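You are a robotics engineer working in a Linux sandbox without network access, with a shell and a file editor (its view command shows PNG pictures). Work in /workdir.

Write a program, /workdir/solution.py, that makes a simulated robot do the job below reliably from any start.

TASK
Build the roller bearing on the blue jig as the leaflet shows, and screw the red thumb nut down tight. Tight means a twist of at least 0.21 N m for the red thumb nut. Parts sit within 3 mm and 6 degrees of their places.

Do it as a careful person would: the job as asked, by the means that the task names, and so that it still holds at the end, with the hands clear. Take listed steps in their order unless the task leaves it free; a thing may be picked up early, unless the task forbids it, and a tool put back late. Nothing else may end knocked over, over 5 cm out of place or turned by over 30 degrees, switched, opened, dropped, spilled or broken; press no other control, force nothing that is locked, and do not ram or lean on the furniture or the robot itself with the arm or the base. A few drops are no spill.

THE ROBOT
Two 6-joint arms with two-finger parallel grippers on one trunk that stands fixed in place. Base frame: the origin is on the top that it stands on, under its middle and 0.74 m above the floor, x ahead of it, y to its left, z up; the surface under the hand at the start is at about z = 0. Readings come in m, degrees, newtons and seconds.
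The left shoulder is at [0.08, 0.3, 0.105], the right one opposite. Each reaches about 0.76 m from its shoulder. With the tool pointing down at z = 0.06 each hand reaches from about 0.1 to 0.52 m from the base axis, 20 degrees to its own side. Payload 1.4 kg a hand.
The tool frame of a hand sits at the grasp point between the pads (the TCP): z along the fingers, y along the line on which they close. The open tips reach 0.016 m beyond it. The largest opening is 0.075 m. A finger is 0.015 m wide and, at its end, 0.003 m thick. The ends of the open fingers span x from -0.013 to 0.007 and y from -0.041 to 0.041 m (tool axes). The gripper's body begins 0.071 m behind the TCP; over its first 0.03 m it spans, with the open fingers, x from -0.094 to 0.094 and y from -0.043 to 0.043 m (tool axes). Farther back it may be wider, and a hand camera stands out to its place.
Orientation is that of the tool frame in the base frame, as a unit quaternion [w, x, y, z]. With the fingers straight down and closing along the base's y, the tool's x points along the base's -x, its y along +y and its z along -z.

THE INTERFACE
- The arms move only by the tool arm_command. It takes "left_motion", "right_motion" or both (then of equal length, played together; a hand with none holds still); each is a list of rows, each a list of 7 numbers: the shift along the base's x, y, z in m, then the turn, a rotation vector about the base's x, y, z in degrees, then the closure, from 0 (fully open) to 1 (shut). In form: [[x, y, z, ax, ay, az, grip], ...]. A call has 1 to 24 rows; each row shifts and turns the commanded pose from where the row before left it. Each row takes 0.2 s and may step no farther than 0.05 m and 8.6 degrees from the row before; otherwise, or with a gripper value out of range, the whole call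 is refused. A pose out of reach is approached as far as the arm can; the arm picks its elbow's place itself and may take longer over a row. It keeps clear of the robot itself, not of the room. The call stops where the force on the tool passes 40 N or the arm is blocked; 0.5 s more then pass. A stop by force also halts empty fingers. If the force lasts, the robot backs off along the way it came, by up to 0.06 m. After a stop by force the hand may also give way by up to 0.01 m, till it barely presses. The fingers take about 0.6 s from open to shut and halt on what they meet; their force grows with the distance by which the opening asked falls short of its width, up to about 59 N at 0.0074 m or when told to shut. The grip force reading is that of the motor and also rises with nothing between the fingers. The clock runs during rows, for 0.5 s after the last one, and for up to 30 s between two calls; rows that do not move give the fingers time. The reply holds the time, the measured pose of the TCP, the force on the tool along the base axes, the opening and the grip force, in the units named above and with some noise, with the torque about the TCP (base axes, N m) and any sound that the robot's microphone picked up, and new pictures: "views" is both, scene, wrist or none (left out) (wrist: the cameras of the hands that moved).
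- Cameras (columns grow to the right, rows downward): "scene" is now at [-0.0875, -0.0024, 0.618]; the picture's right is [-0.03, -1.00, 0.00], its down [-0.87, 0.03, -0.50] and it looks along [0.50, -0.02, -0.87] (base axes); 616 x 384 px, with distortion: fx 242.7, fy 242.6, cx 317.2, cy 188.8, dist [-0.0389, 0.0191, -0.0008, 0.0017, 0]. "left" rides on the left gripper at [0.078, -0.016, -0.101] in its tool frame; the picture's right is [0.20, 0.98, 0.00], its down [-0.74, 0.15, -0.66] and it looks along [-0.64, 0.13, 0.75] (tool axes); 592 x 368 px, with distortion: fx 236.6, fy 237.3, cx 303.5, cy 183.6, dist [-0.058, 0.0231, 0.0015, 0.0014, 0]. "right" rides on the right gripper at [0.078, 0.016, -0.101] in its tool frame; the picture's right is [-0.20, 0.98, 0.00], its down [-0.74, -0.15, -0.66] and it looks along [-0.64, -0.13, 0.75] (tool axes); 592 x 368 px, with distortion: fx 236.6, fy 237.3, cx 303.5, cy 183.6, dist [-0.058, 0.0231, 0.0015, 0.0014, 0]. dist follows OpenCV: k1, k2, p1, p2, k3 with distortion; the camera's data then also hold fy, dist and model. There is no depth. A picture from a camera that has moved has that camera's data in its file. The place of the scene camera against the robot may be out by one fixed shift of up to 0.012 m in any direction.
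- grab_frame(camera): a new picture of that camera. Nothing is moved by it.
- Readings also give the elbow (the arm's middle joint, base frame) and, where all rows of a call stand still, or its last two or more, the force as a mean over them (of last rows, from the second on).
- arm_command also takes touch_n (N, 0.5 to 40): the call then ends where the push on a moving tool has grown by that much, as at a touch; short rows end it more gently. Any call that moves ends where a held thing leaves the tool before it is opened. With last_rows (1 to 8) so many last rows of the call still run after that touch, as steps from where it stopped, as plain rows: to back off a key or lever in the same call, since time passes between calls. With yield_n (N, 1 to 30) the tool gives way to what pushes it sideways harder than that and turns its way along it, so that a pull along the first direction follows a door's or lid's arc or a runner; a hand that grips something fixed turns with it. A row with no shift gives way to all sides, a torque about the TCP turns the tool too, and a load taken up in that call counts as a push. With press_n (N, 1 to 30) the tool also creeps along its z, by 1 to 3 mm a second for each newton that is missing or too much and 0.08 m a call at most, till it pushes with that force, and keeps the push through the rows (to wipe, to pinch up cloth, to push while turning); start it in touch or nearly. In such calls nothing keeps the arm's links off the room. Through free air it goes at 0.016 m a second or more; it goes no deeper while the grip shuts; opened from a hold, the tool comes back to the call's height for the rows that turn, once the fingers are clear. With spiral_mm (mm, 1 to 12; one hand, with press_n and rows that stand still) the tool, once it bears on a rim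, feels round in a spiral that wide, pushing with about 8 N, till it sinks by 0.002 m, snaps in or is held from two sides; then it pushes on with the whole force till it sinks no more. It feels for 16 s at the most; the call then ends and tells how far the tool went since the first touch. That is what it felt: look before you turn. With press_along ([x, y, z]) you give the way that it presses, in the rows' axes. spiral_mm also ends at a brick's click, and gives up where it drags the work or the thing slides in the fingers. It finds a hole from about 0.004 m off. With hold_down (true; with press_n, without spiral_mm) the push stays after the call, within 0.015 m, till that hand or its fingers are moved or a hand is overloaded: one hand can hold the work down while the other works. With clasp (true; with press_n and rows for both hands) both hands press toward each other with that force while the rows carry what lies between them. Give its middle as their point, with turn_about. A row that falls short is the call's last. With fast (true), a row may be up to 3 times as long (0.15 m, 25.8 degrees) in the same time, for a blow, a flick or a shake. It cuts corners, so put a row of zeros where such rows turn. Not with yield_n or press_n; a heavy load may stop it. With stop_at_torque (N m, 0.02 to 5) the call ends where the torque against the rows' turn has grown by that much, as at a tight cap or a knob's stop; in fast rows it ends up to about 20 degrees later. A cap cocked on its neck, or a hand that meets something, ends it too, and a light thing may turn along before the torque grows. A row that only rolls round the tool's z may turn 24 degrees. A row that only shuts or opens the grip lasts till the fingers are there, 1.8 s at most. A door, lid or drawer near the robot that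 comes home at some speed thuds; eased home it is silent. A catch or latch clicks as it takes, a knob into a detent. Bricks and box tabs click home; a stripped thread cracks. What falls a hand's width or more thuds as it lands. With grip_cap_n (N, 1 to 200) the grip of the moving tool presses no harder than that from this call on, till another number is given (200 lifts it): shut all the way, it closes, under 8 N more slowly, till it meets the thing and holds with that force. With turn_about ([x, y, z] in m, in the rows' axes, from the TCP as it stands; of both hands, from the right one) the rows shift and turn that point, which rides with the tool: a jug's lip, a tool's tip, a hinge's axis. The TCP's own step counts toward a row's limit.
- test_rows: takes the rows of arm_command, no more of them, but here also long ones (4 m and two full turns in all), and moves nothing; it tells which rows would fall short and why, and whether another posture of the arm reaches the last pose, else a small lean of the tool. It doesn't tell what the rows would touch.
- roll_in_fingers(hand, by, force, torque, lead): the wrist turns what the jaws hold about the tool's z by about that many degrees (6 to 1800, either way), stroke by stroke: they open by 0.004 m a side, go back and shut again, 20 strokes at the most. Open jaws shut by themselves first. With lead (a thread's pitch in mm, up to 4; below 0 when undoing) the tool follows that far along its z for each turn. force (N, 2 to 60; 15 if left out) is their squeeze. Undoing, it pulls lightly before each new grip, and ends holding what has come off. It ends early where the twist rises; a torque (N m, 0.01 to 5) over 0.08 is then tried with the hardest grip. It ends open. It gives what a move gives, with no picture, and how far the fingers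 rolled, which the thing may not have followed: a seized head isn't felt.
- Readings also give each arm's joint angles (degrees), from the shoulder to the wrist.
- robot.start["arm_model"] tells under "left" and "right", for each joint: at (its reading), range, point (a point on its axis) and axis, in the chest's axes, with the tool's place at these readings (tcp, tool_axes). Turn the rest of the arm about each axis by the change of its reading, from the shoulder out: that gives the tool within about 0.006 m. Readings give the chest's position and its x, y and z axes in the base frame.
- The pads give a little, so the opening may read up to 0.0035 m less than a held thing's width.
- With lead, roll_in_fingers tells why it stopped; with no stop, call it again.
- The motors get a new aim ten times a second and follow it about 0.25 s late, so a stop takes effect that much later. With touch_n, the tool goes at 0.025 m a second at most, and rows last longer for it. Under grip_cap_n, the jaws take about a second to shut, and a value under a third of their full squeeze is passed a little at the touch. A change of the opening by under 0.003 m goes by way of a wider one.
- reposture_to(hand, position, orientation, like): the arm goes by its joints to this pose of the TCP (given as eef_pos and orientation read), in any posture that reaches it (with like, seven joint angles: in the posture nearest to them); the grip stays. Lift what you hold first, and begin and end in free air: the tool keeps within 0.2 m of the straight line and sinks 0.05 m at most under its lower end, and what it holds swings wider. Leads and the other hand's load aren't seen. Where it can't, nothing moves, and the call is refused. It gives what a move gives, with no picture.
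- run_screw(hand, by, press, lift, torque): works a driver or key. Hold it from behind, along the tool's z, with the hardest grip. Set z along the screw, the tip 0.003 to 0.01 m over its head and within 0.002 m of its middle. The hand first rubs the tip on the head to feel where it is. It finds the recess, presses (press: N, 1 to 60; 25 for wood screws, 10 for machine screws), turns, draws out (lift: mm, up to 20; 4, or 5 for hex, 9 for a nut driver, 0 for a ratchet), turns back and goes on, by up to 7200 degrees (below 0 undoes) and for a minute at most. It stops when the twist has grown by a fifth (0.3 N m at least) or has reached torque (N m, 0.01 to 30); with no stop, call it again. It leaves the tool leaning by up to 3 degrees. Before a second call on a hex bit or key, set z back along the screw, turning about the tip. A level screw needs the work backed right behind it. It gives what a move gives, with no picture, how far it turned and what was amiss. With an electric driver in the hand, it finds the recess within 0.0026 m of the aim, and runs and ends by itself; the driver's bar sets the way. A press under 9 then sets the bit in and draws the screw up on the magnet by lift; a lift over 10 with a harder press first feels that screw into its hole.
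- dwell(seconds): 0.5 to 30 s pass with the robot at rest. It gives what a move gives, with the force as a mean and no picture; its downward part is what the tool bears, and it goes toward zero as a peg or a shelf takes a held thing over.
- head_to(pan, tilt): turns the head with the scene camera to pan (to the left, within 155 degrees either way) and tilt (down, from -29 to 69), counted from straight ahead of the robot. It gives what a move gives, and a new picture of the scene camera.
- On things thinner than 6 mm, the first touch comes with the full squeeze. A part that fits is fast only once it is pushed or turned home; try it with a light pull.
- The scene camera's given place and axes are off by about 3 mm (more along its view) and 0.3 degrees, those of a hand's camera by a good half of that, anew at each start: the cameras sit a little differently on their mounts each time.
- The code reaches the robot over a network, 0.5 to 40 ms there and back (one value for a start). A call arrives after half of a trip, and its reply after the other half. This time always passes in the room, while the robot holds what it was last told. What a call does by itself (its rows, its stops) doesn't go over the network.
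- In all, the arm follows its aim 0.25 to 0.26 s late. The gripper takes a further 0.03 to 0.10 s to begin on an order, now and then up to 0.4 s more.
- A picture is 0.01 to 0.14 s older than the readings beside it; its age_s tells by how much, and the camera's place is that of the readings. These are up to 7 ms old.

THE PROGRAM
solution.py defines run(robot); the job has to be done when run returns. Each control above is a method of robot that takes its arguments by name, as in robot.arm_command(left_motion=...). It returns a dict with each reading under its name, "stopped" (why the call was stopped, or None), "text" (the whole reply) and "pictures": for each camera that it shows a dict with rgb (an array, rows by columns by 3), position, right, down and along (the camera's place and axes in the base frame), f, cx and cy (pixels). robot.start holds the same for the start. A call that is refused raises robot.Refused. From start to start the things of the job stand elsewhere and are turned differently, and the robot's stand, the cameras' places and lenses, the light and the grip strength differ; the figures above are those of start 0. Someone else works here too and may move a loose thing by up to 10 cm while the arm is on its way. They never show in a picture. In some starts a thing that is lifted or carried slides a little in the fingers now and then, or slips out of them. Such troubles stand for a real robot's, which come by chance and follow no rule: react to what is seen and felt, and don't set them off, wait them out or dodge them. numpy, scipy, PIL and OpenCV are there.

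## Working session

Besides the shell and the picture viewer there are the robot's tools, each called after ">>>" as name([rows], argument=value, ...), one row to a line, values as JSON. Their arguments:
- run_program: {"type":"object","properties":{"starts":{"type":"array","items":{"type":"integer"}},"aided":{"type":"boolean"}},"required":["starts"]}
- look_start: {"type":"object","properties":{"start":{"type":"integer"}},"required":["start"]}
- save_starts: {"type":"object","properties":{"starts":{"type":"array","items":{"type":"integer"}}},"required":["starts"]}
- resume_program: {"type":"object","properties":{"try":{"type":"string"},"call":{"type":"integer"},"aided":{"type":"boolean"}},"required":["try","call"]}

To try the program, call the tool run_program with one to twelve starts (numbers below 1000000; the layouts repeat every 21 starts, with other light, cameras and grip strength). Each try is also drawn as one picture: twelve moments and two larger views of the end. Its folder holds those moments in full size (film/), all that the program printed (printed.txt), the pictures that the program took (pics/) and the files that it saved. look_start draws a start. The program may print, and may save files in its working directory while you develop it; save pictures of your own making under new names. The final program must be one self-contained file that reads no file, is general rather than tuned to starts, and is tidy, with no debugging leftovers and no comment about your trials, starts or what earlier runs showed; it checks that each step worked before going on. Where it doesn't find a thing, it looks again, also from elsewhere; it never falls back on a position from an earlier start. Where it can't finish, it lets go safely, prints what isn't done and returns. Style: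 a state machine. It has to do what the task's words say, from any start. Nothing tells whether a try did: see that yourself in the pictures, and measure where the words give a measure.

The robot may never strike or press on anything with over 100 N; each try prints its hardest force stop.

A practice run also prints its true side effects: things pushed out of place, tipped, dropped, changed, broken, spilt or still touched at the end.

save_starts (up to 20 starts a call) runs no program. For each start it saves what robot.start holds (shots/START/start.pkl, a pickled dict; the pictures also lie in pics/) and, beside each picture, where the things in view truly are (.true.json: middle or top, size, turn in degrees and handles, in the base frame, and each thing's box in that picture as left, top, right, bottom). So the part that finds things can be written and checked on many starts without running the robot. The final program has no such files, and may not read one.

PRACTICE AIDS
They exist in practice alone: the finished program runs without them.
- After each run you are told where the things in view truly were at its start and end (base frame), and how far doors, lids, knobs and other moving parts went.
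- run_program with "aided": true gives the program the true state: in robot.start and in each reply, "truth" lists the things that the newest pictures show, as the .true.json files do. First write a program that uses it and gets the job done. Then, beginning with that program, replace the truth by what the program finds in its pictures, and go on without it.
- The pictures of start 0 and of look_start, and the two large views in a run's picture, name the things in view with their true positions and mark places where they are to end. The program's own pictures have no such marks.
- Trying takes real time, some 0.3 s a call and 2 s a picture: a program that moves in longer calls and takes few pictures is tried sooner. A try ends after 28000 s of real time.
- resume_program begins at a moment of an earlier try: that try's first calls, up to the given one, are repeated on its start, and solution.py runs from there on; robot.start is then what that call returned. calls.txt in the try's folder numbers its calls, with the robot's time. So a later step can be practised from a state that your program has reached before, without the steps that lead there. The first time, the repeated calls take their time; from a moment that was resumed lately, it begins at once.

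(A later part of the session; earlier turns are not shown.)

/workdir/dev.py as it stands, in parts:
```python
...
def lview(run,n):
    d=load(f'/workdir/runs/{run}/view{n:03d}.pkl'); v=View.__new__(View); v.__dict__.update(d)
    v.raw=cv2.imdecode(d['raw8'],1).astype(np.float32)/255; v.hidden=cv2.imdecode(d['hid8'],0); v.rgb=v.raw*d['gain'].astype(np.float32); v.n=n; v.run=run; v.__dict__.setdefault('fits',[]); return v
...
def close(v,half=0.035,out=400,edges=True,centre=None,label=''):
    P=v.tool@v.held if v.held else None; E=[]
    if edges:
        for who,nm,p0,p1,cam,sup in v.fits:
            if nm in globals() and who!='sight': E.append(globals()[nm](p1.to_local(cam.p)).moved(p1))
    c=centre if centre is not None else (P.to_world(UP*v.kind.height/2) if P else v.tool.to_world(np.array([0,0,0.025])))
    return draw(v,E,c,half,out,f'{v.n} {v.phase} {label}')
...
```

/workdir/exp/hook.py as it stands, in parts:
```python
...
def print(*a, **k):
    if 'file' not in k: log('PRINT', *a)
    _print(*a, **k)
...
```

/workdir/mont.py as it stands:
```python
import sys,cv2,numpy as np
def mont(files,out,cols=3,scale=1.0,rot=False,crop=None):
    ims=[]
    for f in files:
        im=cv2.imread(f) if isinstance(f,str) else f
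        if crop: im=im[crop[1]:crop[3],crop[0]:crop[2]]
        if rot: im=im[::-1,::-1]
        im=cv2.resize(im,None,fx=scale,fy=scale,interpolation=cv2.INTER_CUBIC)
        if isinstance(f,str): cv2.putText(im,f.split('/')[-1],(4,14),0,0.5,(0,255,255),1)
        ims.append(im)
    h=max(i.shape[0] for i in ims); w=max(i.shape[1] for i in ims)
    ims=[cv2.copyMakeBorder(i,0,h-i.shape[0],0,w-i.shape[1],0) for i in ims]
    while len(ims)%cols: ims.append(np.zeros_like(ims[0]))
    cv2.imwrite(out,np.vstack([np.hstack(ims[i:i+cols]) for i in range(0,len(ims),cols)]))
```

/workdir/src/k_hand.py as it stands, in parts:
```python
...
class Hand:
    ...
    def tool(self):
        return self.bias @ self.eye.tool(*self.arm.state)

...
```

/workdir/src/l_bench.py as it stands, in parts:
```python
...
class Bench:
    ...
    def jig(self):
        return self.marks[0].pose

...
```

```bash
cd /workdir; cat exp/hook.py; cat build.py; cat exp/x_p.py; ls runs/026_start1 | head -50
```

```text
# ======================= development hook (not part of the final program) =======================
import io, os, pickle, sys, time, traceback
np.set_printoptions(precision=2, suppress=True, linewidth=200)
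_G = globals()
_LOG = open('trace.txt', 'w')
_S = {'calls': 0, 'robot': None, 'job': None, 'views': 0, 'reply': None, 'fits': [], 'state': ''}
def log(*a):
    r = _S['reply']; print(f"[{_S['calls']:3d} {r['time_s'] if r else 0:6.1f}]", *a, file=_LOG, flush=True)
class _Pk(pickle.Pickler):
    def persistent_id(self, o):
        if o is _S['robot']: return 'robot'
        if isinstance(o, (type, type(log), Kind)):
            for k, v in _G.items():
                if v is o and getattr(o, '__module__', __name__) == __name__: return k
        if isinstance(o, dict) and 'pictures' in o and o is not _S['reply']: return ('small', {k: v for k, v in o.items() if k not in ('pictures', 'truth', 'text')})
class _Up(pickle.Unpickler):
    def persistent_load(self, k): return _S['robot'] if k == 'robot' else k[1] if isinstance(k, tuple) else _G[k]
class _Robot:
    def __init__(self, r): self._r = r; self.start = r.start; self.Refused = r.Refused
    def __getattr__(self, name):
        f = getattr(self._r, name)
        def call(*a, **k):
            t = time.time(); r = f(*a, **k); _S['calls'] += 1
            if 'time_s' in r: _S['reply'] = r
            h = k.get('hand') or ('left' if 'left_motion' in k else 'right' if 'right_motion' in k else None)
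            if h and h + '_eef_pos' in r:
                log('   ', name, h, len(k.get(h + '_motion', [])), 'p', np.array(r[h + '_eef_pos']) * 1e3, 'w %.1f' % (r[h + '_gripper_width'] * 1e3), 'F', r[h + '_ft_force'], 'T', r[h + '_ft_torque'][2],
                    *(['STOP', r['stopped']] if r.get('stopped') else []), *[(x, r[x]) for x in r if 'sound' in x or 'heard' in x], '%.1fs' % (time.time() - t))
            else: log('   ', name, k)
            return r
        return call
def _wrap(cls, name, after=None, before=None):
    f = getattr(cls, name) if cls else _G[name]
    def g(*a, **k):
        b = before(*a, **k) if before else None
        r = f(*a, **k)
        if after: after(r, b, *a, **k)
        return r
    g.__name__ = name
    setattr(cls, name, g) if cls else _G.__setitem__(name, g)
def _fit(r, b, view, shape, pose, *a, **k):
    who = sys._getframe(2).f_code.co_name
    if who == 'check_mount' and _S['calls']: return
    if who in ('fit_part', 'find_slab', 'find_leaflet') and not (who == 'fit_part' and sys._getframe(3).f_code.co_name == 'refresh' and _S['job'].move and flat_distance(pose.p, _S['job'].move.part.pose.p) < 0.005): return
    d = pose.twist_to(r.pose); nm = getattr(shape, '__name__', '?')
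    if r.count or who != 'sight': log('      fit', who, nm, 'sup %.2f n %d' % (r.support, r.count), 'd', d[:3] * 1e3, d[3:] / DEG)
    view.__dict__.setdefault('fits', []).append((who, nm, pose, r.pose, view.pose, r.support))
def _flush():
    for n, view, extra in _S['fits']:
        with open(f'view{n:03d}.pkl', 'wb') as f:
            d = {k: v for k, v in view.__dict__.items() if k not in ('raw', 'rgb', 'hidden')}
            d['raw8'] = cv2.imencode('.png', (view.raw * 255).round().astype(np.uint8))[1]; d['hid8'] = cv2.imencode('.png', view.hidden)[1]
            d['gain'] = view.rgb.sum((0, 1)) / view.raw.sum((0, 1)); d.update(extra); _Pk(f).dump(d)
    _S['fits'] = []
def _look(view, b, job, *a, **k):
    h = job.hand; n = _S['calls']; _flush()
    _S['fits'].append((n, view, dict(hand=h.name, state=h.arm.state, tool=h.tool, held=h.held, kind=h.part and h.part.kind, jig=job.bench.jig, opening=h.arm.opening, phase=_S['state'],
                                     built=[(p.kind, p.pose) for p in job.bench.built], truth=_S['reply'].get('truth'))))
    m = h.eye.tool(*h.arm.state).twist_to(h.tool); log('      look bias', m[:3] * 1e3, m[3:] / DEG)
def _swung(r, b, hand, point, goal):
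    log('      swung', r[[1, 3, 4]] / DEG, 'part-goal', (point - goal) * 1e3, *(['tilt', hand.part_pose.R[:2, 2] / DEG] if hand.part else []), 'q', hand.arm.q / DEG)
def _follow(r, b, arm, legs, *a, **k):
    with open('follow.pkl', 'ab') as f: pickle.dump((_S['state'], arm.name, r, arm.q, arm.load, arm.learnt, k.get('settle', a[1] if len(a) > 1 else 1), legs[-1][1], arm.lead(*r)), f)
    log('      miss', (arm.links - legs[-1][0]) / DEG, 'mm', (forward(arm.name, arm.links).p - forward(arm.name, legs[-1][0]).p) * 1e3)
def _trim(r, b, arm, links, tol): log('      trim miss', ((arm.links - links) / DEG)[[1, 3, 4]])
def _move(m, b, *a):
    log('   move', m and (m.hand.name, m.part.kind.name, m.part.pose.p * 1e3, 'pitch %.0f' % (np.arcsin(m.grip.R[0, 2]) / DEG), 'cost %.2f' % m.cost, 'q', m.pick.above / DEG, 'direct', m.direct), 'cpu %.1f' % (time.process_time() - b))
def _hold(r, b, hand, part, held):
    if part: log('      held', held.p * 1e3, held.R[:, 2] / DEG, 'vs plan', (held @ _S['job'].move.grip).p * 1e3)
_wrap(None, 'fit_outline', _fit); _wrap(Job, 'look', _look); _wrap(Hand, 'swung', _swung); _wrap(Arm, 'follow', _follow); _wrap(Arm, 'trim', _trim)
_wrap(Planner, 'next_move', _move, lambda *a: time.process_time()); _wrap(Hand, 'hold', _hold)
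def _state(name):
    f = getattr(Job, name)
    def g(self):
        _flush(); _S['state'] = name; b = self.bench
        log('==', name, len(b.built) if b else '', *([[(p.kind.name[:3], *(p.pose.p[:2] * 1e3).round().astype(int).tolist()) for p in b.loose]] if b and _S.get('last') == 'survey' else []))
        if name == 'choose' and b.built: log('   built', [(p.kind.name[:3], p.pose.p[:2] * 1e3, round(p.pose.yaw / DEG, 1)) for p in b.built[:2]], 'jig', b.jig.p * 1e3, round(b.jig.yaw / DEG, 1))
        _S['last'] = name
        if name in SAVE:
            with open(f"job{_S['calls']:03d}.pkl", 'wb') as fh: _Pk(fh).dump((self, name, _S['calls']))
        if STOP and STOP(self, name): log('hook stop'); return None
        return f(self)
    g.__name__ = name; setattr(Job, name, g)
_src = open(__file__).read() if '__file__' in _G else ''
for _n in STATES: _state(_n)
_print = print
def print(*a, **k):
    if 'file' not in k: log('PRINT', *a)
    _print(*a, **k)
def run(robot):
    _S['robot'] = robot = _Robot(robot); _S['reply'] = robot.start
    try:
        if RESUME:
            job, name, _S['calls'] = _Up(open(RESUME, 'rb')).load()
            if 'PATCH' in _G: PATCH(job)
            name = RESUME_STATE or name
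        else: job, name = Job(robot), 'begin'
        _S['job'] = job; job.run(getattr(job, name))
    except Exception:
        log(traceback.format_exc()); _print(traceback.format_exc()[-900:])
    _flush(); log('end'); _print('calls', _S['calls'], 'built', len(_S['job'].bench.built))
"""python3 build.py [final] [resume=runs/x/jobN.pkl] [state=name] [stop=expr] [extra=file]"""
import sys,glob,re
o=dict(a.split('=',1) if '=' in a else (a,1) for a in sys.argv[1:])
s=''.join(open(f).read() for f in sorted(glob.glob('/workdir/src/*.py')))
if 'final' not in o:
    job=s[s.index("# ---- states"):]; states=[n for n in re.findall(r"    def (\w+)\(self\):",job) if re.search(r"self\.%s\b(?![(.])"%n,s[s.index("class Job"):]) or n=="begin"]; states=[n for n in states if n not in ('entry',)]
    if 'extra' in o: s+=open(o['extra']).read()
    s+=f"\nSTATES={states!r}\nSAVE=('choose','carry','line_up','insert','screw','recover','grasp','set_down','release')\nRESUME={('/workdir/'+o['resume']) if 'resume' in o else None!r}\nRESUME_STATE={o.get('state')!r}\nSTOP={'lambda job,name: '+o['stop'] if 'stop' in o else None}\n"+open('/workdir/exp/hook.py').read()
    print(states)
compile(s,'solution.py','exec'); open('/workdir/solution.py','w').write(s); print(len(s.splitlines()),'lines')
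POCKET_ORDER=(0,1,4,5,6,7,8,10,2,3,9,11)
def PATCH(job):
    job.step=Step(); job.bench.built=job.bench.built[:10]
    job.bench.built[1].pose=Pose([0.3*MM,-0.2*MM,12*MM])
    for k,p in zip(POCKET_ORDER,job.bench.built[2:]): p.pose=Pose(heading(k*POCKET_STEP)*37*MM+UP*17*MM)
calls.txt
film
film.png
follow.pkl
job248.pkl
job250.pkl
job255.pkl
job256.pkl
job258.pkl
job261.pkl
job264.pkl
job266.pkl
job268.pkl
job269.pkl
job270.pkl
job271.pkl
job272.pkl
job276.pkl
job280.pkl
job281.pkl
job284.pkl
job287.pkl
job288.pkl
job294.pkl
job295.pkl
job298.pkl
job299.pkl
job300.pkl
job304.pkl
job309.pkl
job313.pkl
job314.pkl
job317.pkl
job320.pkl
job321.pkl
job323.pkl
job325.pkl
job330.pkl
job331.pkl
job332.pkl
job337.pkl
job339.pkl
job342.pkl
job346.pkl
job347.pkl
job348.pkl
job351.pkl
pics
printed.txt
solution.py
```

```bash
cd /workdir; python3 build.py; nproc
```

```text
['begin', 'survey', 'scan', 'choose', 'approach', 'grasp', 'set_down', 'carry', 'line_up', 'insert', 'screw', 'regrip', 'release', 'inspect', 'press', 'recover', 'finish', 'give_up']
2356 lines
2
```

>>> run_program(starts=[105,109], aided=true)

```text
start 105: the program ran to its end; ended at 1024 s after 430 calls; force stops 0; side effects: none; picture: runs/027_start105/film.png
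truly, at the start (base frame, m): bearing roller middle [0.371, 0.034, 0.013], turned -11.0 degrees; bearing roller middle [0.405, -0.027, 0.013], turned 166.0 degrees; bearing roller middle [0.161, -0.002, 0.013], turned 150.0 degrees; bearing roller middle [0.151, -0.265, 0.013], turned 159.0 degrees; bearing roller middle [0.386, -0.158, 0.013], turned 7.0 degrees; bearing roller middle [0.286, 0.178, 0.013], turned -119.0 degrees; bearing roller middle [0.143, -0.141, 0.013], turned 156.0 degrees; bearing roller middle [0.356, -0.216, 0.013], turned -36.0 degrees; bearing roller middle [0.521, -0.222, 0.013], turned 149.0 degrees; bearing roller middle [0.12, -0.034, 0.013], turned 118.0 degrees; bearing roller middle [0.264, -0.31, 0.013], turned -114.0 degrees; bearing roller middle [0.119, 0.108, 0.013], turned -142.0 degrees; ribbed inner ring middle [0.157, 0.18, 0.016], turned 170.0 degrees; brass cage middle [0.299, 0.31, 0.013], turned 5.0 degrees; wide outer ring middle [0.414, 0.465, 0.018], turned -38.0 degrees; clamp disc middle [0.41, 0.102, 0.005], turned -79.0 degrees
truly, at the end (base frame, m): bearing roller middle [0.302, 0.089, 0.03], turned 48.0 degrees; bearing roller middle [0.251, 0.103, 0.03], turned -87.0 degrees; bearing roller middle [0.27, 0.033, 0.03], turned 149.0 degrees; bearing roller middle [0.251, 0.038, 0.03], turned 77.0 degrees; bearing roller middle [0.288, 0.038, 0.03], turned -65.0 degrees; bearing roller middle [0.233, 0.07, 0.03], turned 122.0 degrees; bearing roller middle [0.238, 0.053, 0.03], turned -173.0 degrees; bearing roller middle [0.288, 0.102, 0.03], turned -110.0 degrees; bearing roller middle [0.239, 0.088, 0.03], turned -136.0 degrees; bearing roller middle [0.27, 0.108, 0.03], turned -110.0 degrees;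 bearing roller middle [0.236, 0.032, 0.019], turned 37.0 degrees; bearing roller middle [0.307, 0.07, 0.03], turned -77.0 degrees; ribbed inner ring middle [0.27, 0.07, 0.028], turned 125.0 degrees; brass cage middle [0.27, 0.07, 0.025], turned -60.0 degrees; thin angle ring middle [0.192, 0.403, 0.007], turned 116.0 degrees; clamp disc middle [0.41, 0.102, 0.005], turned -79.0 degrees
Setback: the roller did not go in
Setback: the right arm stopped: stopped in row 10 (right hand): the held thing left the tool; the commanded pose is now the measured one
Setback: the roller did not go in
Setback: the roller did not go in
Setback: the roller did not go in
Not done: roller, outer ring, angle ring, clamp disc, thumb nut
calls 430 built 13

start 109: the program ran to its end; ended at 731 s after 297 calls; force stops 0; side effects: none; picture: runs/027_start109/film.png
truly, at the start (base frame, m): bearing roller middle [0.318, 0.066, 0.013], turned 87.0 degrees; bearing roller middle [0.236, 0.153, 0.013], turned 171.0 degrees; bearing roller middle [0.448, 0.04, 0.013], turned -78.0 degrees; bearing roller middle [0.359, -0.06, 0.013], turned -38.0 degrees; bearing roller middle [0.325, -0.158, 0.013], turned -61.0 degrees; bearing roller middle [0.183, 0.183, 0.013], turned -175.0 degrees; bearing roller middle [0.264, 0.115, 0.013], turned -95.0 degrees; bearing roller middle [0.078, -0.102, 0.013], turned -96.0 degrees; bearing roller middle [0.389, 0.296, 0.013], turned 84.0 degrees; bearing roller middle [0.428, -0.066, 0.013], turned -77.0 degrees; bearing roller middle [0.093, 0.112, 0.013], turned -168.0 degrees; bearing roller middle [0.146, 0.092, 0.013], turned -74.0 degrees; ribbed inner ring middle [0.383, 0.487, 0.016], turned 19.0 degrees;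 brass cage middle [0.535, 0.123, 0.013], turned -102.0 degrees; wide outer ring middle [0.618, 0.423, 0.018], turned -47.0 degrees; thin angle ring middle [0.319, 0.357, 0.007], turned 149.0 degrees
truly, at the end (base frame, m): bearing roller middle [0.407, 0.116, 0.03], turned 88.0 degrees; bearing roller middle [0.39, 0.177, 0.03], turned -103.0 degrees; bearing roller middle [0.417, 0.132, 0.03], turned -152.0 degrees; bearing roller middle [0.346, 0.151, 0.03], turned -142.0 degrees; bearing roller middle [0.372, 0.177, 0.03], turned 119.0 degrees; bearing roller middle [0.371, 0.107, 0.03], turned 141.0 degrees; bearing roller middle [0.355, 0.168, 0.03], turned -34.0 degrees; bearing roller middle [0.407, 0.168, 0.03], turned 26.0 degrees; bearing roller middle [0.269, 0.093, 0.007], turned -133.0 degrees; bearing roller middle [0.39, 0.106, 0.03], turned -109.0 degrees; bearing roller middle [0.272, 0.116, 0.007], turned 45.0 degrees; bearing roller middle [0.355, 0.116, 0.03], turned -118.0 degrees; ribbed inner ring middle [0.382, 0.142, 0.028], turned -40.0 degrees; brass cage middle [0.381, 0.142, 0.025], turned 15.0 degrees; thin angle ring middle [0.319, 0.357, 0.007], turned 149.0 degrees; clamp disc middle [0.202, -0.211, 0.005], turned -150.0 degrees
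Not done: roller, roller, outer ring, angle ring, clamp disc, thumb nut
calls 297 built 12
```

```bash
cd /workdir; cat > tr.sh <<'E'
#!/bin/bash
# tr.sh RUN : condensed trace
grep -v "miss \|fit sight\|look bias\|swung\|left 3 p\|right 3 p\|watch_built" runs/$1/trace.txt
E
chmod +x tr.sh; ./tr.sh 027_start109 | grep "==\|PRINT\|move\|seated\|built" | cut -c1-190 | grep -v "== carry\|== line_up\|== grasp\|== release\|== inspect" | head -150
```

```text
[  0    0.0] == begin 
[  0    0.0] == survey 0
[ 14   47.7] == choose 0 [('cla', 198, -215), ('out', 618, 420), ('cag', 535, 120), ('ang', 316, 353), ('thu', 365, -4), ('inn', 382, 485), ('rol', 324, -163), ('rol', 75, -107), ('rol', 357
[ 14   47.7]    move ('left', 'inner ring', array([382.29, 484.52,   0.  ]), 'pitch 0', 'cost 0.00', 'q', array([ 29.76,  32.05, -17.23,  74.42,   0.54,  -0.59]), 'direct', True) cpu 0.3
[ 14   47.7] == approach 0
[ 25   83.5] == insert 0
[ 28   91.2]       fit seated inner_ring_shape sup 1.00 n 51 d [ 0.06  0.79 -0.02] [-0.02 -0.03  0.  ]
[ 28   91.2] == choose 1
[ 28   91.2]    built [('inn', array([0.6 , 0.52]), 0.0)] jig [377.5  137.67   0.  ] 44.9
[ 28   91.2]    move ('left', 'cage', array([534.52, 119.54,   0.  ]), 'pitch 0', 'cost 1.35', 'q', array([-28.56,  51.36, -48.19,  83.33,   0.74, 103.09]), 'direct', True) cpu 0.3
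[ 28   91.2] == approach 1
[ 44  123.6] == insert 1
[ 46  129.4]       fit seated cage_shape sup 0.94 n 233 d [-0.1   0.09  0.18] [-0.   -0.01  0.06]
[ 46  129.4] == choose 2
[ 46  129.4]    built [('inn', array([-0.06,  1.01]), 0.0), ('cag', array([-0.06,  1.14]), 0.1)] jig [377.55 138.11   0.  ] 44.9
[ 46  129.4]    move ('left', 'roller', array([  75.03, -107.02,    0.  ]), 'pitch 0', 'cost 0.08', 'q', array([-87.92,  43.15, -35.23,  81.76,   0.48,   2.06]), 'direct', True) cpu 0.3
[ 46  129.4] == approach 2
[ 63  160.9] == insert 2
[ 65  165.9]       fit seated roller_shape sup 1.00 n 22 d [ 0.29 -0.08  0.12] [ 0. -0.  0.]
[ 65  165.9] == choose 3
[ 65  165.9]    built [('inn', array([-0.3 ,  0.52]), 0.0), ('cag', array([-0.29,  1.22]), 0.1)] jig [377.75 138.86   0.  ] 44.8
[ 65  165.9]    move ('left', 'roller', array([143.76,  88.27,   0.  ]), 'pitch 0', 'cost 0.19', 'q', array([-69.39,   0.86,  23.19,  65.5 ,   0.49,   5.45]), 'direct', True) cpu 0.5
[ 65  165.9] == approach 3
[ 76  190.3] == insert 3
[ 78  195.0]       fit seated roller_shape sup 1.00 n 24 d [ 0.24 -0.07  0.07] [-0. -0. -0.]
[ 78  195.0] == choose 4
[ 78  195.0]    built [('inn', array([0.07, 1.14]), 0.0), ('cag', array([-0.28,  1.06]), -0.0)] jig [377.52 139.09   0.  ] 44.9
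[ 78  195.0]    move ('left', 'roller', array([262.12, 110.94,   0.  ]), 'pitch 0', 'cost 0.70', 'q', array([-43.29,  11.46,  10.89,  66.52,   0.51,   1.55]), 'direct', True) cpu 0.7
[ 78  195.0] == approach 4
[ 84  213.0] == insert 4
[ 86  217.8]       fit seated roller_shape sup 1.00 n 24 d [-0.4  -0.4   0.14] [ 0.   -0.01  0.  ]
[ 86  217.8] == choose 5
[ 86  217.8]    built [('inn', array([-0.41,  0.68]), 0.0), ('cag', array([1.07, 0.48]), -0.7)] jig [377.55 138.84   0.  ] 44.9
[ 86  217.8]    move ('left', 'roller', array([313.55,  62.68,   0.  ]), 'pitch 0', 'cost 0.01', 'q', array([-43.24,  27.15, -10.13,  71.91,   0.52,   1.54]), 'direct', True) cpu 0.5
[ 86  217.8] == approach 5
[102  245.6] == insert 5
[104  250.7]       fit seated roller_shape sup 0.85 n 17 d [ 0.38 -0.42  0.04] [-0. -0. -0.]
[104  250.7] == choose 6
[104  250.7]    built [('inn', array([0.41, 1.08]), 0.0), ('cag', array([0.3 , 1.12]), -0.4)] jig [377.5  138.83   0.  ] 44.8
[104  250.7]    move ('left', 'roller', array([231.55, 150.72,   0.  ]), 'pitch 0', 'cost 0.16', 'q', array([-41.6 ,   0.83,  22.7 ,  65.4 ,   0.51,   3.18]), 'direct', True) cpu 0.3
[104  250.7] == approach 6
[116  274.8] == insert 6
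[118  279.7]       fit seated roller_shape sup 1.00 n 24 d [-0.21  0.07  0.14] [ 0.01 -0.    0.  ]
[118  279.7] == choose 7
[118  279.7]    built [('inn', array([-0.46,  0.53]), 0.0), ('cag', array([0.22, 1.14]), -0.5)] jig [377.59 139.17   0.  ] 44.8
[118  279.7]    move ('left', 'roller', array([178.99, 180.78,   0.  ]), 'pitch 0', 'cost 0.10', 'q', array([-45.  , -12.18,  34.11,  66.83,   0.51,  -0.25]), 'direct', True) cpu 0.5
[118  279.7] == approach 7
[123  294.7] == insert 7
[125  299.5]       fit seated roller_shape sup 0.79 n 19 d [-0.05 -0.59 -0.09] [ 0.01  0.   -0.  ]
[125  299.5] == choose 8
[125  299.5]    built [('inn', array([-0.02,  1.23]), 0.0), ('cag', array([0.08, 1.06]), -0.2)] jig [377.71 139.5    0.  ] 44.9
[125  299.5]    move ('left', 'roller', array([385.52, 292.64,   0.  ]), 'pitch 0', 'cost 0.71', 'q', array([-1.15, 22.28, -3.23, 69.72,  0.51, -1.34]), 'direct', True) cpu 0.9
[125  299.5] == approach 8
[135  321.8] == insert 8
[143  333.7] == insert 8
[145  338.7]       fit seated roller_shape sup 0.29 n 7 d [-2.31  1.39 -0.02] [-0. -0.  0.]
[145  338.7] == press 8
[151  355.1] == choose 8
[151  355.1]    built [('inn', array([0.27, 0.81]), 0.0), ('cag', array([-0.34, -0.36]), -0.3)] jig [377.64 139.65   0.  ] 44.8
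[151  355.1]    move ('left', 'roller', array([ 88.78, 110.26,   0.  ]), 'pitch 0', 'cost 0.71', 'q', array([-80.2 ,  -6.78,  29.72,  65.86,   0.5 ,  -5.4 ]), 'direct', True) cpu 1.0
[151  355.1] == approach 8
[179  396.0] == insert 8
[181  402.3]       fit seated roller_shape sup 0.25 n 6 d [-2.08  0.58 -0.02] [-0. -0.  0.]
[181  402.3] == press 8
[187  418.3] == choose 8
[187  418.3]    built [('inn', array([0.27, 0.81]), 0.0), ('cag', array([-0.39, -0.75]), -0.2)] jig [377.5  139.61   0.  ] 44.8
[187  418.3]    move ('left', 'roller', array([357.12, -64.1 ,   0.  ]), 'pitch 0', 'cost 0.95', 'q', array([-45.41,  49.89, -47.65,  86.45,   0.49, -90.63]), 'direct', True) cpu 0.9
[187  418.3] == approach 8
[206  452.8] == insert 8
[211  461.7] == insert 8
[213  466.8]       fit seated roller_shape sup 0.96 n 23 d [1.25 0.06 0.03] [-0.  0. -0.]
[213  466.8] == choose 9
[213  466.8]    built [('inn', array([0.5 , 0.67]), 0.0), ('cag', array([ 0.22, -0.25]), -0.3)] jig [377.44 139.54   0.  ] 44.8
[213  466.8]    move ('left', 'roller', array([444.37,  37.12,   0.  ]), 'pitch 0', 'cost 0.25', 'q', array([-28.92,  48.63, -45.25,  85.39,   0.45, -89.15]), 'direct', True) cpu 0.5
[213  466.8] == approach 9
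[223  490.5] == insert 9
[225  495.6]       fit seated roller_shape sup 1.00 n 20 d [ 0.42 -0.26  0.07] [ 0. -0.  0.]
[225  495.6] == choose 10
[225  495.6]    built [('inn', array([-0.02,  1.21]), 0.0), ('cag', array([-0.13,  1.11]), -0.4)] jig [377.52 139.64   0.  ] 44.8
[225  495.6]    move ('right', 'roller', array([ 323.61, -163.48,    0.  ]), 'pitch 0', 'cost 0.03', 'q', array([ 29.63,  15.13,   6.04,  68.83,   0.  , -15.37]), 'direct', False) cpu 0.9
[225  495.6] == approach 10
[239  544.4] == set_down 10
[242  554.8] == choose 10
[242  554.8]    built [('inn', array([-0.02,  1.21]), 0.0), ('cag', array([-0.13,  1.11]), -0.4)] jig [377.84 142.6    0.  ] 44.9
[242  554.8]    move ('right', 'roller', array([423.42, -68.54,   0.  ]), 'pitch 0', 'cost 0.23', 'q', array([ 35.18,  48.19, -44.94,  84.02,  -0.73, -29.59]), 'direct', False) cpu 0.7
[242  554.8] == approach 10
[253  572.7] == set_down 10
[256  584.4] == choose 10
[256  584.4]    built [('inn', array([-0.02,  1.21]), 0.0), ('cag', array([-0.13,  1.11]), -0.4)] jig [377.94 142.85   0.  ] 44.9
[256  584.4]    move ('left', 'roller', array([124.7 ,  68.93,   0.  ]), 'pitch 0', 'cost 0.30', 'q', array([-74.56,   3.87,  19.39,  65.53,   0.43,   0.34]), 'direct', True) cpu 0.3
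[256  584.4] == approach 10
[266  615.2] == insert 10
[268  620.2]       fit seated roller_shape sup 0.96 n 23 d [ 0.24 -0.51  0.12] [ 0.01 -0.   -0.  ]
[268  620.2] == choose 11
[268  620.2]    built [('inn', array([-0.02,  1.21]), 0.0), ('cag', array([-0.19,  1.34]), -0.4)] jig [377.99 142.89   0.  ] 44.9
[268  620.2]    move ('left', 'roller', array([165.69, 116.32,   0.  ]), 'pitch 0', 'cost 0.04', 'q', array([-60.18,  -2.22,  25.44,  65.49,   0.43,  -0.3 ]), 'direct', True) cpu 0.5
[268  620.2] == approach 11
[274  639.2] == insert 11
[276  644.3]       fit seated roller_shape sup 0.71 n 17 d [-0.23 -0.97 -0.06] [ 0. -0. -0.]
[276  644.3] == choose 12
[276  644.3]    built [('inn', array([-0.13,  1.12]), 0.0), ('cag', array([-0.3 ,  1.03]), 0.2)] jig [377.97 142.89   0.  ] 44.9
[276  644.3]    move None cpu 0.6
[276  644.3] == survey 12
[280  655.0] == choose 12 [('cla', 197, -209), ('out', 614, 423), ('ang', 315, 358), ('thu', 364, 2)]
[280  655.0]    built [('inn', array([-0.13,  1.12]), 0.0), ('cag', array([-0.3 ,  1.03]), 0.2)] jig [377.94 142.97   0.  ] 44.9
[280  655.0]    move None cpu 0.5
[280  655.0] == scan 12
[282  671.1] == choose 12
[282  671.1]    built [('inn', array([-0.13,  1.12]), 0.0), ('cag', array([-0.3 ,  1.03]), 0.2)] jig [377.94 142.92   0.  ] 44.9
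[282  671.1]    move ('right', 'roller', array([  72.73, -437.27,    0.  ]), 'pitch 0', 'cost 0.21', 'q', array([-75.17, -21.48,  40.63,  69.63,  -0.74, -34.88]), 'direct', False) cpu 0.9
[282  671.1] == approach 12
[285  683.9] == choose 12
[285  683.9]    built [('inn', array([-0.13,  1.12]), 0.0), ('cag', array([-0.3 ,  1.03]), 0.2)] jig [377.94 142.92   0.  ] 44.9
[285  683.9]    move None cpu 0.4
[285  683.9] == survey 12
[289  692.3] == choose 12 [('cla', 197, -209), ('out', 615, 424), ('ang', 315, 357), ('thu', 365, 2), ('rol', 255, 116), ('rol', 256, 92)]
[289  692.3]    built [('inn', array([-0.13,  1.12]), 0.0), ('cag', array([-0.3 ,  1.03]), 0.2)] jig [377.94 142.92   0.  ] 44.9
[289  692.3]    move ('left', 'roller', array([254.79, 115.67,   0.  ]), 'pitch 0', 'cost 0.39', 'q', array([-49.65,   7.32,  15.62,  65.8 ,   0.43,  40.24]), 'direct', True) cpu 0.7
[289  692.3] == approach 12
[291  706.6] == choose 12
[291  706.6]    built [('inn', array([-0.13,  1.12]), 0.0), ('cag', array([-0.3 ,  1.03]), 0.2)] jig [377.95 142.9    0.  ] 44.9
[291  706.6]    move None cpu 0.5
[291  706.6] == scan 12
[292  712.4] == choose 12
[292  712.4]    built [('inn', array([-0.13,  1.12]), 0.0), ('cag', array([-0.3 ,  1.03]), 0.2)] jig [377.93 142.87   0.  ] 44.9
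[292  712.4]    move ('right', 'roller', array([  63.8 , -436.94,    0.  ]), 'pitch 0', 'cost 0.22', 'q', array([-78.03, -22.04,  40.97,  69.86,  -0.74, -37.74]), 'direct', False) cpu 0.9
[292  712.4] == approach 12
[295  725.3] == choose 12
[295  725.3]    built [('inn', array([-0.13,  1.12]), 0.0), ('cag', array([-0.3 ,  1.03]), 0.2)] jig [377.93 142.87   0.  ] 44.9
[295  725.3]    move None cpu 0.6
[295  725.3] == give_up 12
[297  731.1] PRINT Not done: roller, roller, outer ring, angle ring, clamp disc, thumb nut
```

View /workdir/runs/027_start109/film.png

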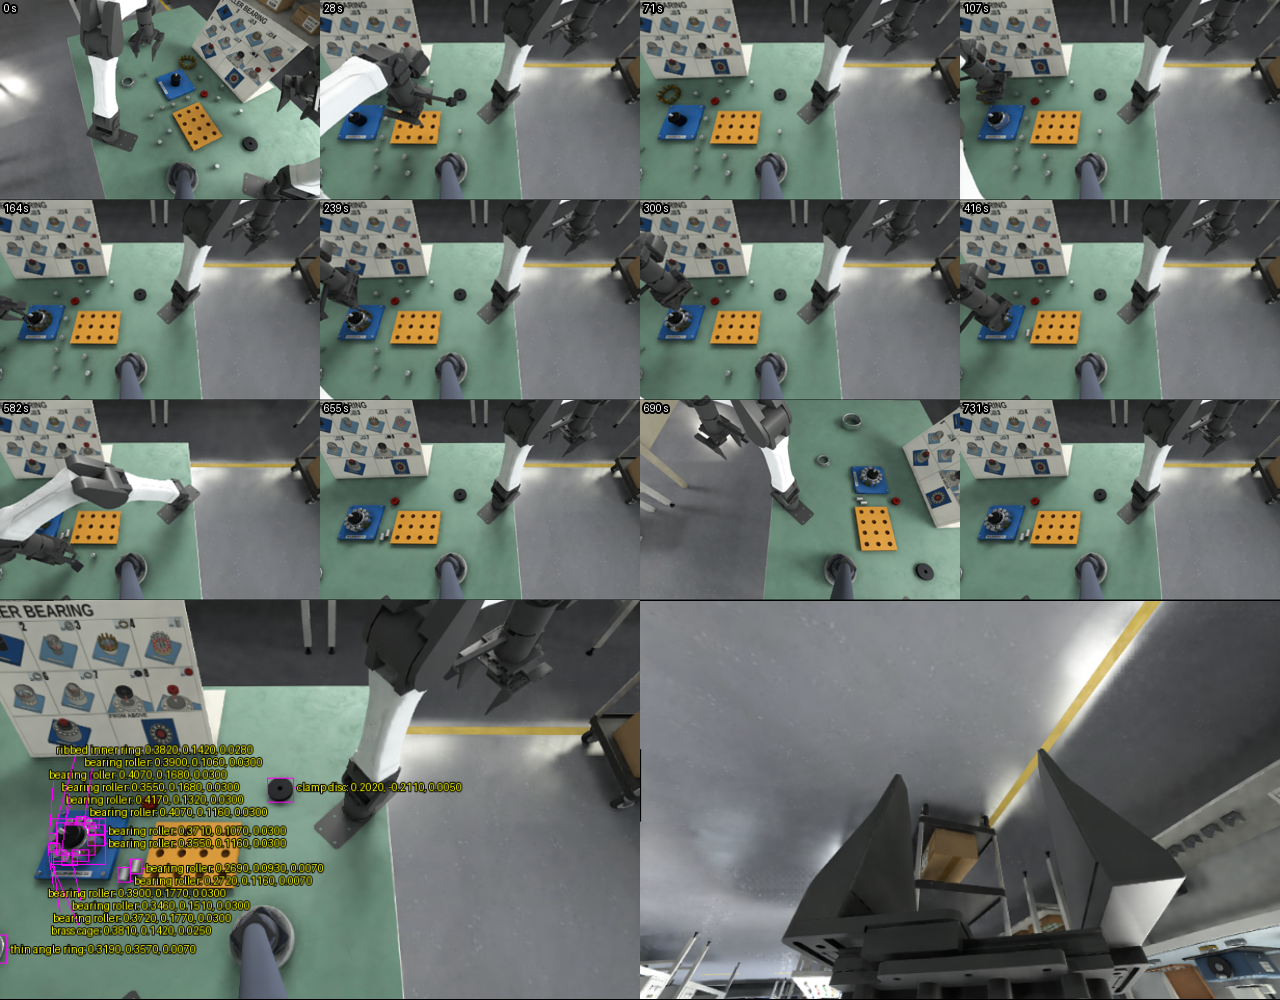

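```bash
cd /workdir; awk '/^\[125 /,/^\[146 /' runs/027_start109/trace.txt | grep -v "fit sight" | cut -c1-200; cat dev.py | head -120
```

```text
[125  299.5]     arm_command left 8 p [372.  103.7 112.3] w 19.2 F [1.4, -0.9, 0.0] T -0.01 4.4s
[125  299.5]       miss [ 0.   -0.11 -0.42  0.22 -0.1   0.  ] mm [ 0.45 -0.68  2.37]
[125  299.5] == inspect 7
[125  299.5]       look bias [-0.39 -0.56  0.13] [-0.07  0.   -0.09]
[125  299.5]       fit watch_built inner_ring_shape sup 0.89 n 41 d [0.04 0.02 0.04] [-0.02 -0.    0.  ]
[125  299.5]       fit watch_built cage_shape sup 0.89 n 67 d [ 0.09 -0.08  0.07] [-0.01 -0.01 -0.14]
[125  299.5]       fit seated roller_shape sup 0.79 n 19 d [-0.05 -0.59 -0.09] [ 0.01  0.   -0.  ]
[125  299.5] == choose 8
[125  299.5]    built [('inn', array([-0.02,  1.23]), 0.0), ('cag', array([0.08, 1.06]), -0.2)] jig [377.71 139.5    0.  ] 44.9
[125  299.5]    move ('left', 'roller', array([385.52, 292.64,   0.  ]), 'pitch 0', 'cost 0.71', 'q', array([-1.15, 22.28, -3.23, 69.72,  0.51, -1.34]), 'direct', True) cpu 0.9
[125  299.5] == approach 8
[126  304.4]     arm_command left 15 p [391.3 293.8  83.1] w 31.5 F [0.2, 1.5, -0.4] T -0.04 6.8s
[126  304.4]       miss [-0.08 -0.17  0.55 -0.32 -0.05  0.12] mm [-1.15 -0.5  -1.33]
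[126  304.4]       look bias [ 0.01 -0.21  0.93] [-0.05 -0.1   0.03]
[126  304.4] == grasp 8
[127  308.2]     arm_command left 8 p [387.1 295.7  29.9] w 31.5 F [-0.6, -0.5, 0.4] T 0.01 3.9s
[127  308.2]       miss [-0.01 -0.12  0.21  0.14 -0.   -0.01] mm [-1.57 -0.01  0.01]
[127  308.2]       swung [-0.15 -0.41  0.03] part-goal [-1.97 -0.06 -0.49] q [-0.88 24.21  6.9  58.4   0.56 -1.21]
[128  309.4]     arm_command left 3 p [388.4 294.6  30.3] w 31.5 F [1.3, -0.5, -0.2] T -0.04 1.5s
[128  309.4]       trim miss [ 0.13  0.11 -0.03]
[129  310.3]     arm_command left 1 p [388.  294.5  30.3] w 13.4 F [0.3, 0.3, 0.2] T -0.01 2.8s
[129  310.3]       look bias [ 0.02 -0.57  0.52] [-0.1  -0.06 -0.04]
[129  310.3]       fit grasp held_roller_shape sup 0.88 n 23 d [ 0.31  0.34 -0.48] [-0.01 -0.14 -0.  ]
[129  310.3]       held [-1.33  0.4  31.97] [  0.15  -0.1  -57.3 ] vs plan [-1.25  0.35 -0.03]
[129  310.3] == carry 8
[130  316.0]     arm_command left 24 p [342.6 145.9  80.3] w 13.4 F [3.0, -1.5, -0.2] T 0.05 9.9s
[131  316.9]     arm_command left 2 p [343.3 146.9  79.7] w 13.4 F [0.1, 0.3, 0.2] T -0.03 4.3s
[131  316.9]       miss [-0.27 -0.32  0.12 -0.17 -0.1  -0.07] mm [-0.69 -1.75  1.06]
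[131  316.9] == line_up 8
[131  316.9]       look bias [-0.26 -1.04  0.11] [-0.07 -0.01 -0.04]
[131  316.9]       fit measure_held held_roller_shape sup 0.81 n 21 d [-0.11 -0.22 -0.03] [-0.05 -0.   -0.  ]
[131  316.9]       fit watch_built inner_ring_shape sup 0.70 n 19 d [ 0.97 -0.09 -0.02] [-0.03 -0.01  0.  ]
[131  316.9]       fit watch_built cage_shape sup 0.82 n 31 d [ 1.19 -1.31 -0.04] [0.   0.01 0.72]
[131  316.9]       swung [ 1.64 -0.    0.86] part-goal [-0.34 -3.3   8.18] tilt [-1.3   1.24] q [-33.74  16.29   5.99  65.29   0.38  41.27]
[132  318.4]     arm_command left 3 p [344.1 148.4  80.5] w 13.4 F [0.2, 0.9, -0.3] T -0.03 2.8s
[133  319.6]     arm_command left 3 p [344.3 148.5  80.5] w 13.4 F [-0.2, 0.4, -1.4] T 0.0 2.0s
[133  319.6]       trim miss [-1.68  0.    0.05]
[134  320.3]     arm_command left 1 p [344.3 148.4  80.5] w 13.4 F [-0.4, 0.2, -0.8] T -0.04 2.7s
[134  320.3]       look bias [ 0.25 -0.18  0.09] [-0.06 -0.04  0.15]
[134  320.3]       fit measure_held held_roller_shape sup 0.85 n 22 d [0.08 0.02 0.02] [0.02 0.01 0.  ]
[134  320.3]       fit watch_built inner_ring_shape sup 0.79 n 19 d [ 0.53 -0.2  -0.01] [-0.03 -0.01 -0.  ]
[134  320.3]       fit watch_built cage_shape sup 0.63 n 24 d [ 0.06 -0.3  -0.05] [ 0.    0.01 -0.27]
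[134  320.3]       swung [ 1.69  0.01 -0.13] part-goal [ 1.6  -0.55  8.89] tilt [-1.95  0.3 ] q [-34.02  16.28   5.99  65.32   1.52  41.21]
[135  321.8]     arm_command left 3 p [344.  147.4  80.3] w 13.4 F [-0.1, 0.1, -0.7] T 0.0 2.6s
[135  321.8]       trim miss [-1.69 -0.02  0.01]
[135  321.8] == insert 8
[135  321.8]       swung [ 2.08 -0.02  0.2 ] part-goal [ 1.19 -1.64 10.78] tilt [-1.8  0.6] q [-34.01  16.28   5.97  65.28   1.17  41.21]
[136  324.4]     arm_command left 10 p [342.4 148.1  69.2] w 13.4 F [0.5, 0.8, 4.6] T 0.04 5.4s
[136  324.4]       miss [-0.01 -0.9  -0.78  0.98  0.04 -0.03] mm [ 0.42 -0.25  8.12]
[137  326.5]     arm_command left 8 p [344.1 147.2  78.6] w 13.4 F [1.2, -0.8, -0.1] T 0.0 5.4s
[137  326.5]       miss [-0.    0.3  -0.42  0.24 -0.08 -0.08] mm [ 0.53 -0.7   0.1 ]
[137  326.5] == line_up 8
[137  326.5]       look bias [-0.18 -0.92  0.01] [-0.01 -0.02 -0.12]
[137  326.5]       fit measure_held held_roller_shape sup 0.81 n 21 d [-0.12 -0.    0.05] [ 0.06  0.05 -0.  ]
[137  326.5]       fit watch_built inner_ring_shape sup 0.61 n 17 d [ 0.81 -0.11 -0.01] [-0.03 -0.01 -0.  ]
[137  326.5]       fit watch_built cage_shape sup 0.75 n 27 d [ 0.11 -0.1  -0.05] [ 0.    0.01 -0.11]
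[137  326.5]       swung [1.43 0.08 0.63] part-goal [ 0.24 -2.76  7.12] tilt [-0.82  0.73] q [-33.65  17.     5.39  65.78   0.46  41.18]
[138  328.0]     arm_command left 3 p [343.8 148.8  79. ] w 13.4 F [-1.1, -0.5, -1.1] T -0.03 2.6s
[139  329.1]     arm_command left 3 p [344.3 148.6  79.1] w 13.4 F [-0.2, -0.3, -0.7] T 0.03 2.1s
[140  330.3]     arm_command left 3 p [345.  149.6  79.3] w 13.4 F [0.2, 0.0, -0.3] T 0.0 2.0s
[141  331.4]     arm_command left 3 p [344.2 148.8  79.3] w 13.4 F [1.0, 0.4, -0.1] T -0.05 1.9s
[142  332.6]     arm_command left 3 p [344.7 148.   79. ] w 13.4 F [-0.1, 0.6, -1.0] T -0.05 2.1s
[143  333.7]     arm_command left 3 p [344.5 148.1  79. ] w 13.4 F [0.4, 0.0, 0.1] T 0.01 2.1s
[143  333.7]       trim miss [-1.45 -0.02  0.01]
[143  333.7] == insert 8
[143  333.7]       swung [ 1.86 -0.01  0.29] part-goal [ 0.92 -1.79  9.57] tilt [-1.14  0.17] q [-33.82  17.03   5.34  65.89   1.11  41.21]
[144  336.3]     arm_command left 10 p [341.7 151.1  67.7] w 13.4 F [0.9, -0.9, 2.3] T 0.02 5.8s
[144  336.3]       miss [-0.1  -0.98 -0.26  0.99  0.12 -0.11] mm [-1.92  0.94  6.62]
[144  336.3] == release 8
[145  338.7]     arm_command left 8 p [340.9 150.5 110.7] w 19.5 F [-0.3, 1.2, -1.2] T 0.0 4.7s
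[145  338.7]       miss [-0.02 -0.24  0.1  -0.02  0.02  0.06] mm [-0.28  0.16  0.86]
[145  338.7] == inspect 8
[145  338.7]       look bias [0.14 0.1  0.04] [ 0.05 -0.03  0.02]
[145  338.7]       fit watch_built inner_ring_shape sup 0.80 n 35 d [ 0.5  -0.09  0.02] [ 0.    0.01 -0.  ]
[145  338.7]       fit watch_built cage_shape sup 0.76 n 35 d [-0.6   0.11 -0.03] [ 0.    0.   -0.73]
[145  338.7]       fit seated roller_shape sup 0.29 n 7 d [-2.31  1.39 -0.02] [-0. -0.  0.]
[145  338.7] == press 8
[146  343.3]     arm_command left 4 p [346.9 145.4 105.6] w 0.0 F [0.2, 0.7, -0.5] T -0.01 6.3s
from scipy.optimize import least_squares
import glob,pickle,json,sys,time
exec(''.join(open(f).read() for f in sorted(glob.glob('/workdir/src/*.py'))))
np.set_printoptions(precision=4,suppress=True,linewidth=200)
from mont import mont
def start(i): return pickle.load(open(f'/workdir/shots/{i}/start.pkl','rb'))
def truth(i,cams=('scene','left','right')):
    out={}
    for c in cams:
        for t in json.load(open(f'/workdir/shots/{i}/pics/000_{c}.true.json'))['things']: out[(t['name'],tuple(t['centre']))]=t
    return list(out.values())
def bgr(v): return np.clip(v.rgb[...,::-1]*255,0,255).astype(np.uint8)
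def tool_read(r,h):
    q=r[h+'_orientation']; return Pose(r[h+'_eef_pos'],Rotation.from_quat([*q[1:],q[0]]).as_matrix())
def draw(v,edges,centre,half,out=450,label='',flip=True,gain=1.0):
    uv=v.project(np.array(centre)[None])[0]; s=out/(2*half*v.focal[0]/v.pose.to_local(np.array(centre))[2]); f=-s if flip else s
    M=np.array([[f,0,out/2-f*uv[0]],[0,f,out/2-f*uv[1]]]); b=np.clip(bgr(v)*gain,0,255).astype(np.uint8); im=cv2.warpAffine(b,M,(out,out),flags=cv2.INTER_CUBIC)
    cols=[(0,0,255),(255,0,255),(0,255,255),(255,128,0)]
    for k,e in enumerate(edges):
        if e is None: continue
        pts=e.points if hasattr(e,'points') else e
        if len(pts)==0: continue
        for p in v.project(pts)@M[:,:2].T+M[:,2]: cv2.circle(im,tuple(int(t) for t in (p*8).round()),8,cols[k%4],-1,cv2.LINE_AA,3)
    cv2.putText(im,label,(4,16),0,0.5,(0,255,255),1); return im
class _Up(pickle.Unpickler):
    def persistent_load(self,k): return None if k=='robot' else k[1] if isinstance(k,tuple) else globals()[k]
def load(f): return _Up(open(f,'rb')).load()
def lview(run,n):
    d=load(f'/workdir/runs/{run}/view{n:03d}.pkl'); v=View.__new__(View); v.__dict__.update(d)
    v.raw=cv2.imdecode(d['raw8'],1).astype(np.float32)/255; v.hidden=cv2.imdecode(d['hid8'],0); v.rgb=v.raw*d['gain'].astype(np.float32); v.n=n; v.run=run; v.__dict__.setdefault('fits',[]); return v
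def views(run): return sorted(int(f[-7:-4]) for f in glob.glob(f'/workdir/runs/{run}/view*.pkl'))
def overlay(v,scale=1.0,label=''):
    im=cv2.resize(bgr(v),None,fx=scale,fy=scale,interpolation=cv2.INTER_CUBIC)
    for who,nm,p0,p1,cam,sup in v.fits:
        if nm not in globals(): continue
        e=globals()[nm](p1.to_local(cam.p)).moved(p1)
        for p in (v.project(e.points,cam)+0.5)*scale-0.5:
            if abs(p).max()<1e4: cv2.circle(im,tuple(int(t) for t in (p*8).round()),7,(0,0,255) if sup>0.7 else (255,0,255),-1,cv2.LINE_AA,3)
    im=im[::-1,::-1].copy(); cv2.putText(im,f'{v.n} {v.phase} {label}',(4,16),0,0.5,(0,255,255),1); return im
def plot(series,w=600,h=260,label='',lim=None):
    im=np.full((h,w,3),255,np.uint8); X=np.concatenate([s[0] for s in series]); Y=np.concatenate([s[1] for s in series])
    x0,x1,y0,y1=X.min(),X.max(),*(lim or (Y.min(),Y.max()))
    for k,(x,y) in enumerate(series):
        p=np.c_[10+(np.array(x)-x0)/(x1-x0+1e-9)*(w-20),h-10-(np.array(y)-y0)/(y1-y0+1e-9)*(h-30)].astype(np.int32); c=[(0,0,255),(255,0,0),(0,150,0),(0,150,200),(150,0,150)][k%5]
        cv2.polylines(im,[p],False,c,1,cv2.LINE_AA)
        for t in p: cv2.circle(im,tuple(int(u) for u in t),2,c,-1)
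    cv2.putText(im,f'{label} x {x0:.2f}..{x1:.2f} y {y0:.2f}..{y1:.2f}',(4,14),0,0.45,(0,0,0),1); cv2.rectangle(im,(0,0),(w-1,h-1),(0,0,0)); return im
def close(v,half=0.035,out=400,edges=True,centre=None,label=''):
    P=v.tool@v.held if v.held else None; E=[]
    if edges:
        for who,nm,p0,p1,cam,sup in v.fits:
            if nm in globals() and who!='sight': E.append(globals()[nm](p1.to_local(cam.p)).moved(p1))
    c=centre if centre is not None else (P.to_world(UP*v.kind.height/2) if P else v.tool.to_world(np.array([0,0,0.025])))
    return draw(v,E,c,half,out,f'{v.n} {v.phase} {label}')
def follows(run):
    f=open(f'/workdir/runs/{run}/follow.pkl','rb'); out=[]
    while True:
        try: out.append(pickle.load(f))
        except EOFError: return out
```

```bash
cd /workdir; cat > exp/q1.py <<'E'
from dev import *
run='027_start109'
ims=[]
for n in (129,131,134,137,145):
    v=lview(run,n); ims.append(close(v,0.045,420)); 
ims2=[close(lview(run,n),0.045,420,edges=False) for n in (131,137,145)]
cv2.imwrite('v/a.png',np.vstack([np.hstack(ims[1:4]),np.hstack(ims2),np.hstack([ims[0],ims[4],ims[4]*0])]))
for n in (125,131,134,137,145):
    v=lview(run,n)
    print(n,'jig',v.jig.p*1e3, 'part', (v.tool@v.held).p*1e3 if v.held else None)
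    for t in v.truth:
        c=np.array(t['centre'])
        if np.hypot(*(c-v.jig.p)[:2])<0.07: print('   ',t['name'],c*1e3,t.get('turn') or t.get('turned'), [k for k in t if k not in('name','centre')] if n==125 and 'cage' in t['name'] else '')
E
python3 -c "exec(open('exp/q1.py').read())"
```

```text
125 jig [377.7061 139.4966   0.    ] part None
    bearing roller [407. 116.  30.] None 
    bearing roller [391. 177.  30.] None 
    bearing roller [372. 107.  30.] None 
    bearing roller [355. 168.  30.] None 
    bearing roller [407. 168.  30.] None 
    bearing roller [356. 117.  30.] None 
    ribbed inner ring [382. 142.  28.] None 
    brass cage [381. 142.  25.] None ['size', 'yaw', 'tilt', 'foot_top_z']
131 jig [377.6146 139.6471   0.    ] part [340.3976 145.7782  48.2095]
    bearing roller [407. 116.  30.] None 
    bearing roller [391. 177.  30.] None 
    bearing roller [372. 107.  30.] None 
    bearing roller [355. 168.  30.] None 
    bearing roller [407. 168.  30.] None 
    bearing roller [344. 148.  61.] None 
    bearing roller [356. 117.  30.] None 
    ribbed inner ring [382. 142.  28.] None 
    brass cage [381. 142.  25.] None 
134 jig [377.6495 139.6537   0.    ] part [342.1911 148.2945  48.8757]
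    bearing roller [407. 116.  30.] None 
    bearing roller [391. 177.  30.] None 
    bearing roller [372. 107.  30.] None 
    bearing roller [355. 168.  30.] None 
    bearing roller [407. 168.  30.] None 
    bearing roller [346. 151.  62.] None 
    bearing roller [356. 117.  30.] None 
    ribbed inner ring [382. 142.  28.] None 
    brass cage [381. 142.  25.] None 
137 jig [377.6251 139.6812   0.    ] part [341.001  146.1459  47.0618]
    bearing roller [407. 116.  30.] None 
    bearing roller [391. 177.  30.] None 
    bearing roller [372. 107.  30.] None 
    bearing roller [355. 168.  30.] None 
    bearing roller [407. 168.  30.] None 
    bearing roller [344. 149.  60.] None 
    bearing roller [356. 117.  30.] None 
    ribbed inner ring [382. 142.  28.] None 
    brass cage [381. 142.  25.] None 
145 jig [377.6497 139.6717   0.    ] part None
    bearing roller [407. 116.  30.] None 
    bearing roller [391. 177.  30.] None 
    bearing roller [372. 107.  30.] None 
    bearing roller [355. 168.  30.] None 
    bearing roller [407. 168.  30.] None 
    bearing roller [342. 153.  50.] None 
    bearing roller [356. 117.  30.] None 
    ribbed inner ring [382. 142.  28.] None 
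    brass cage [381. 142.  25.] None 
```

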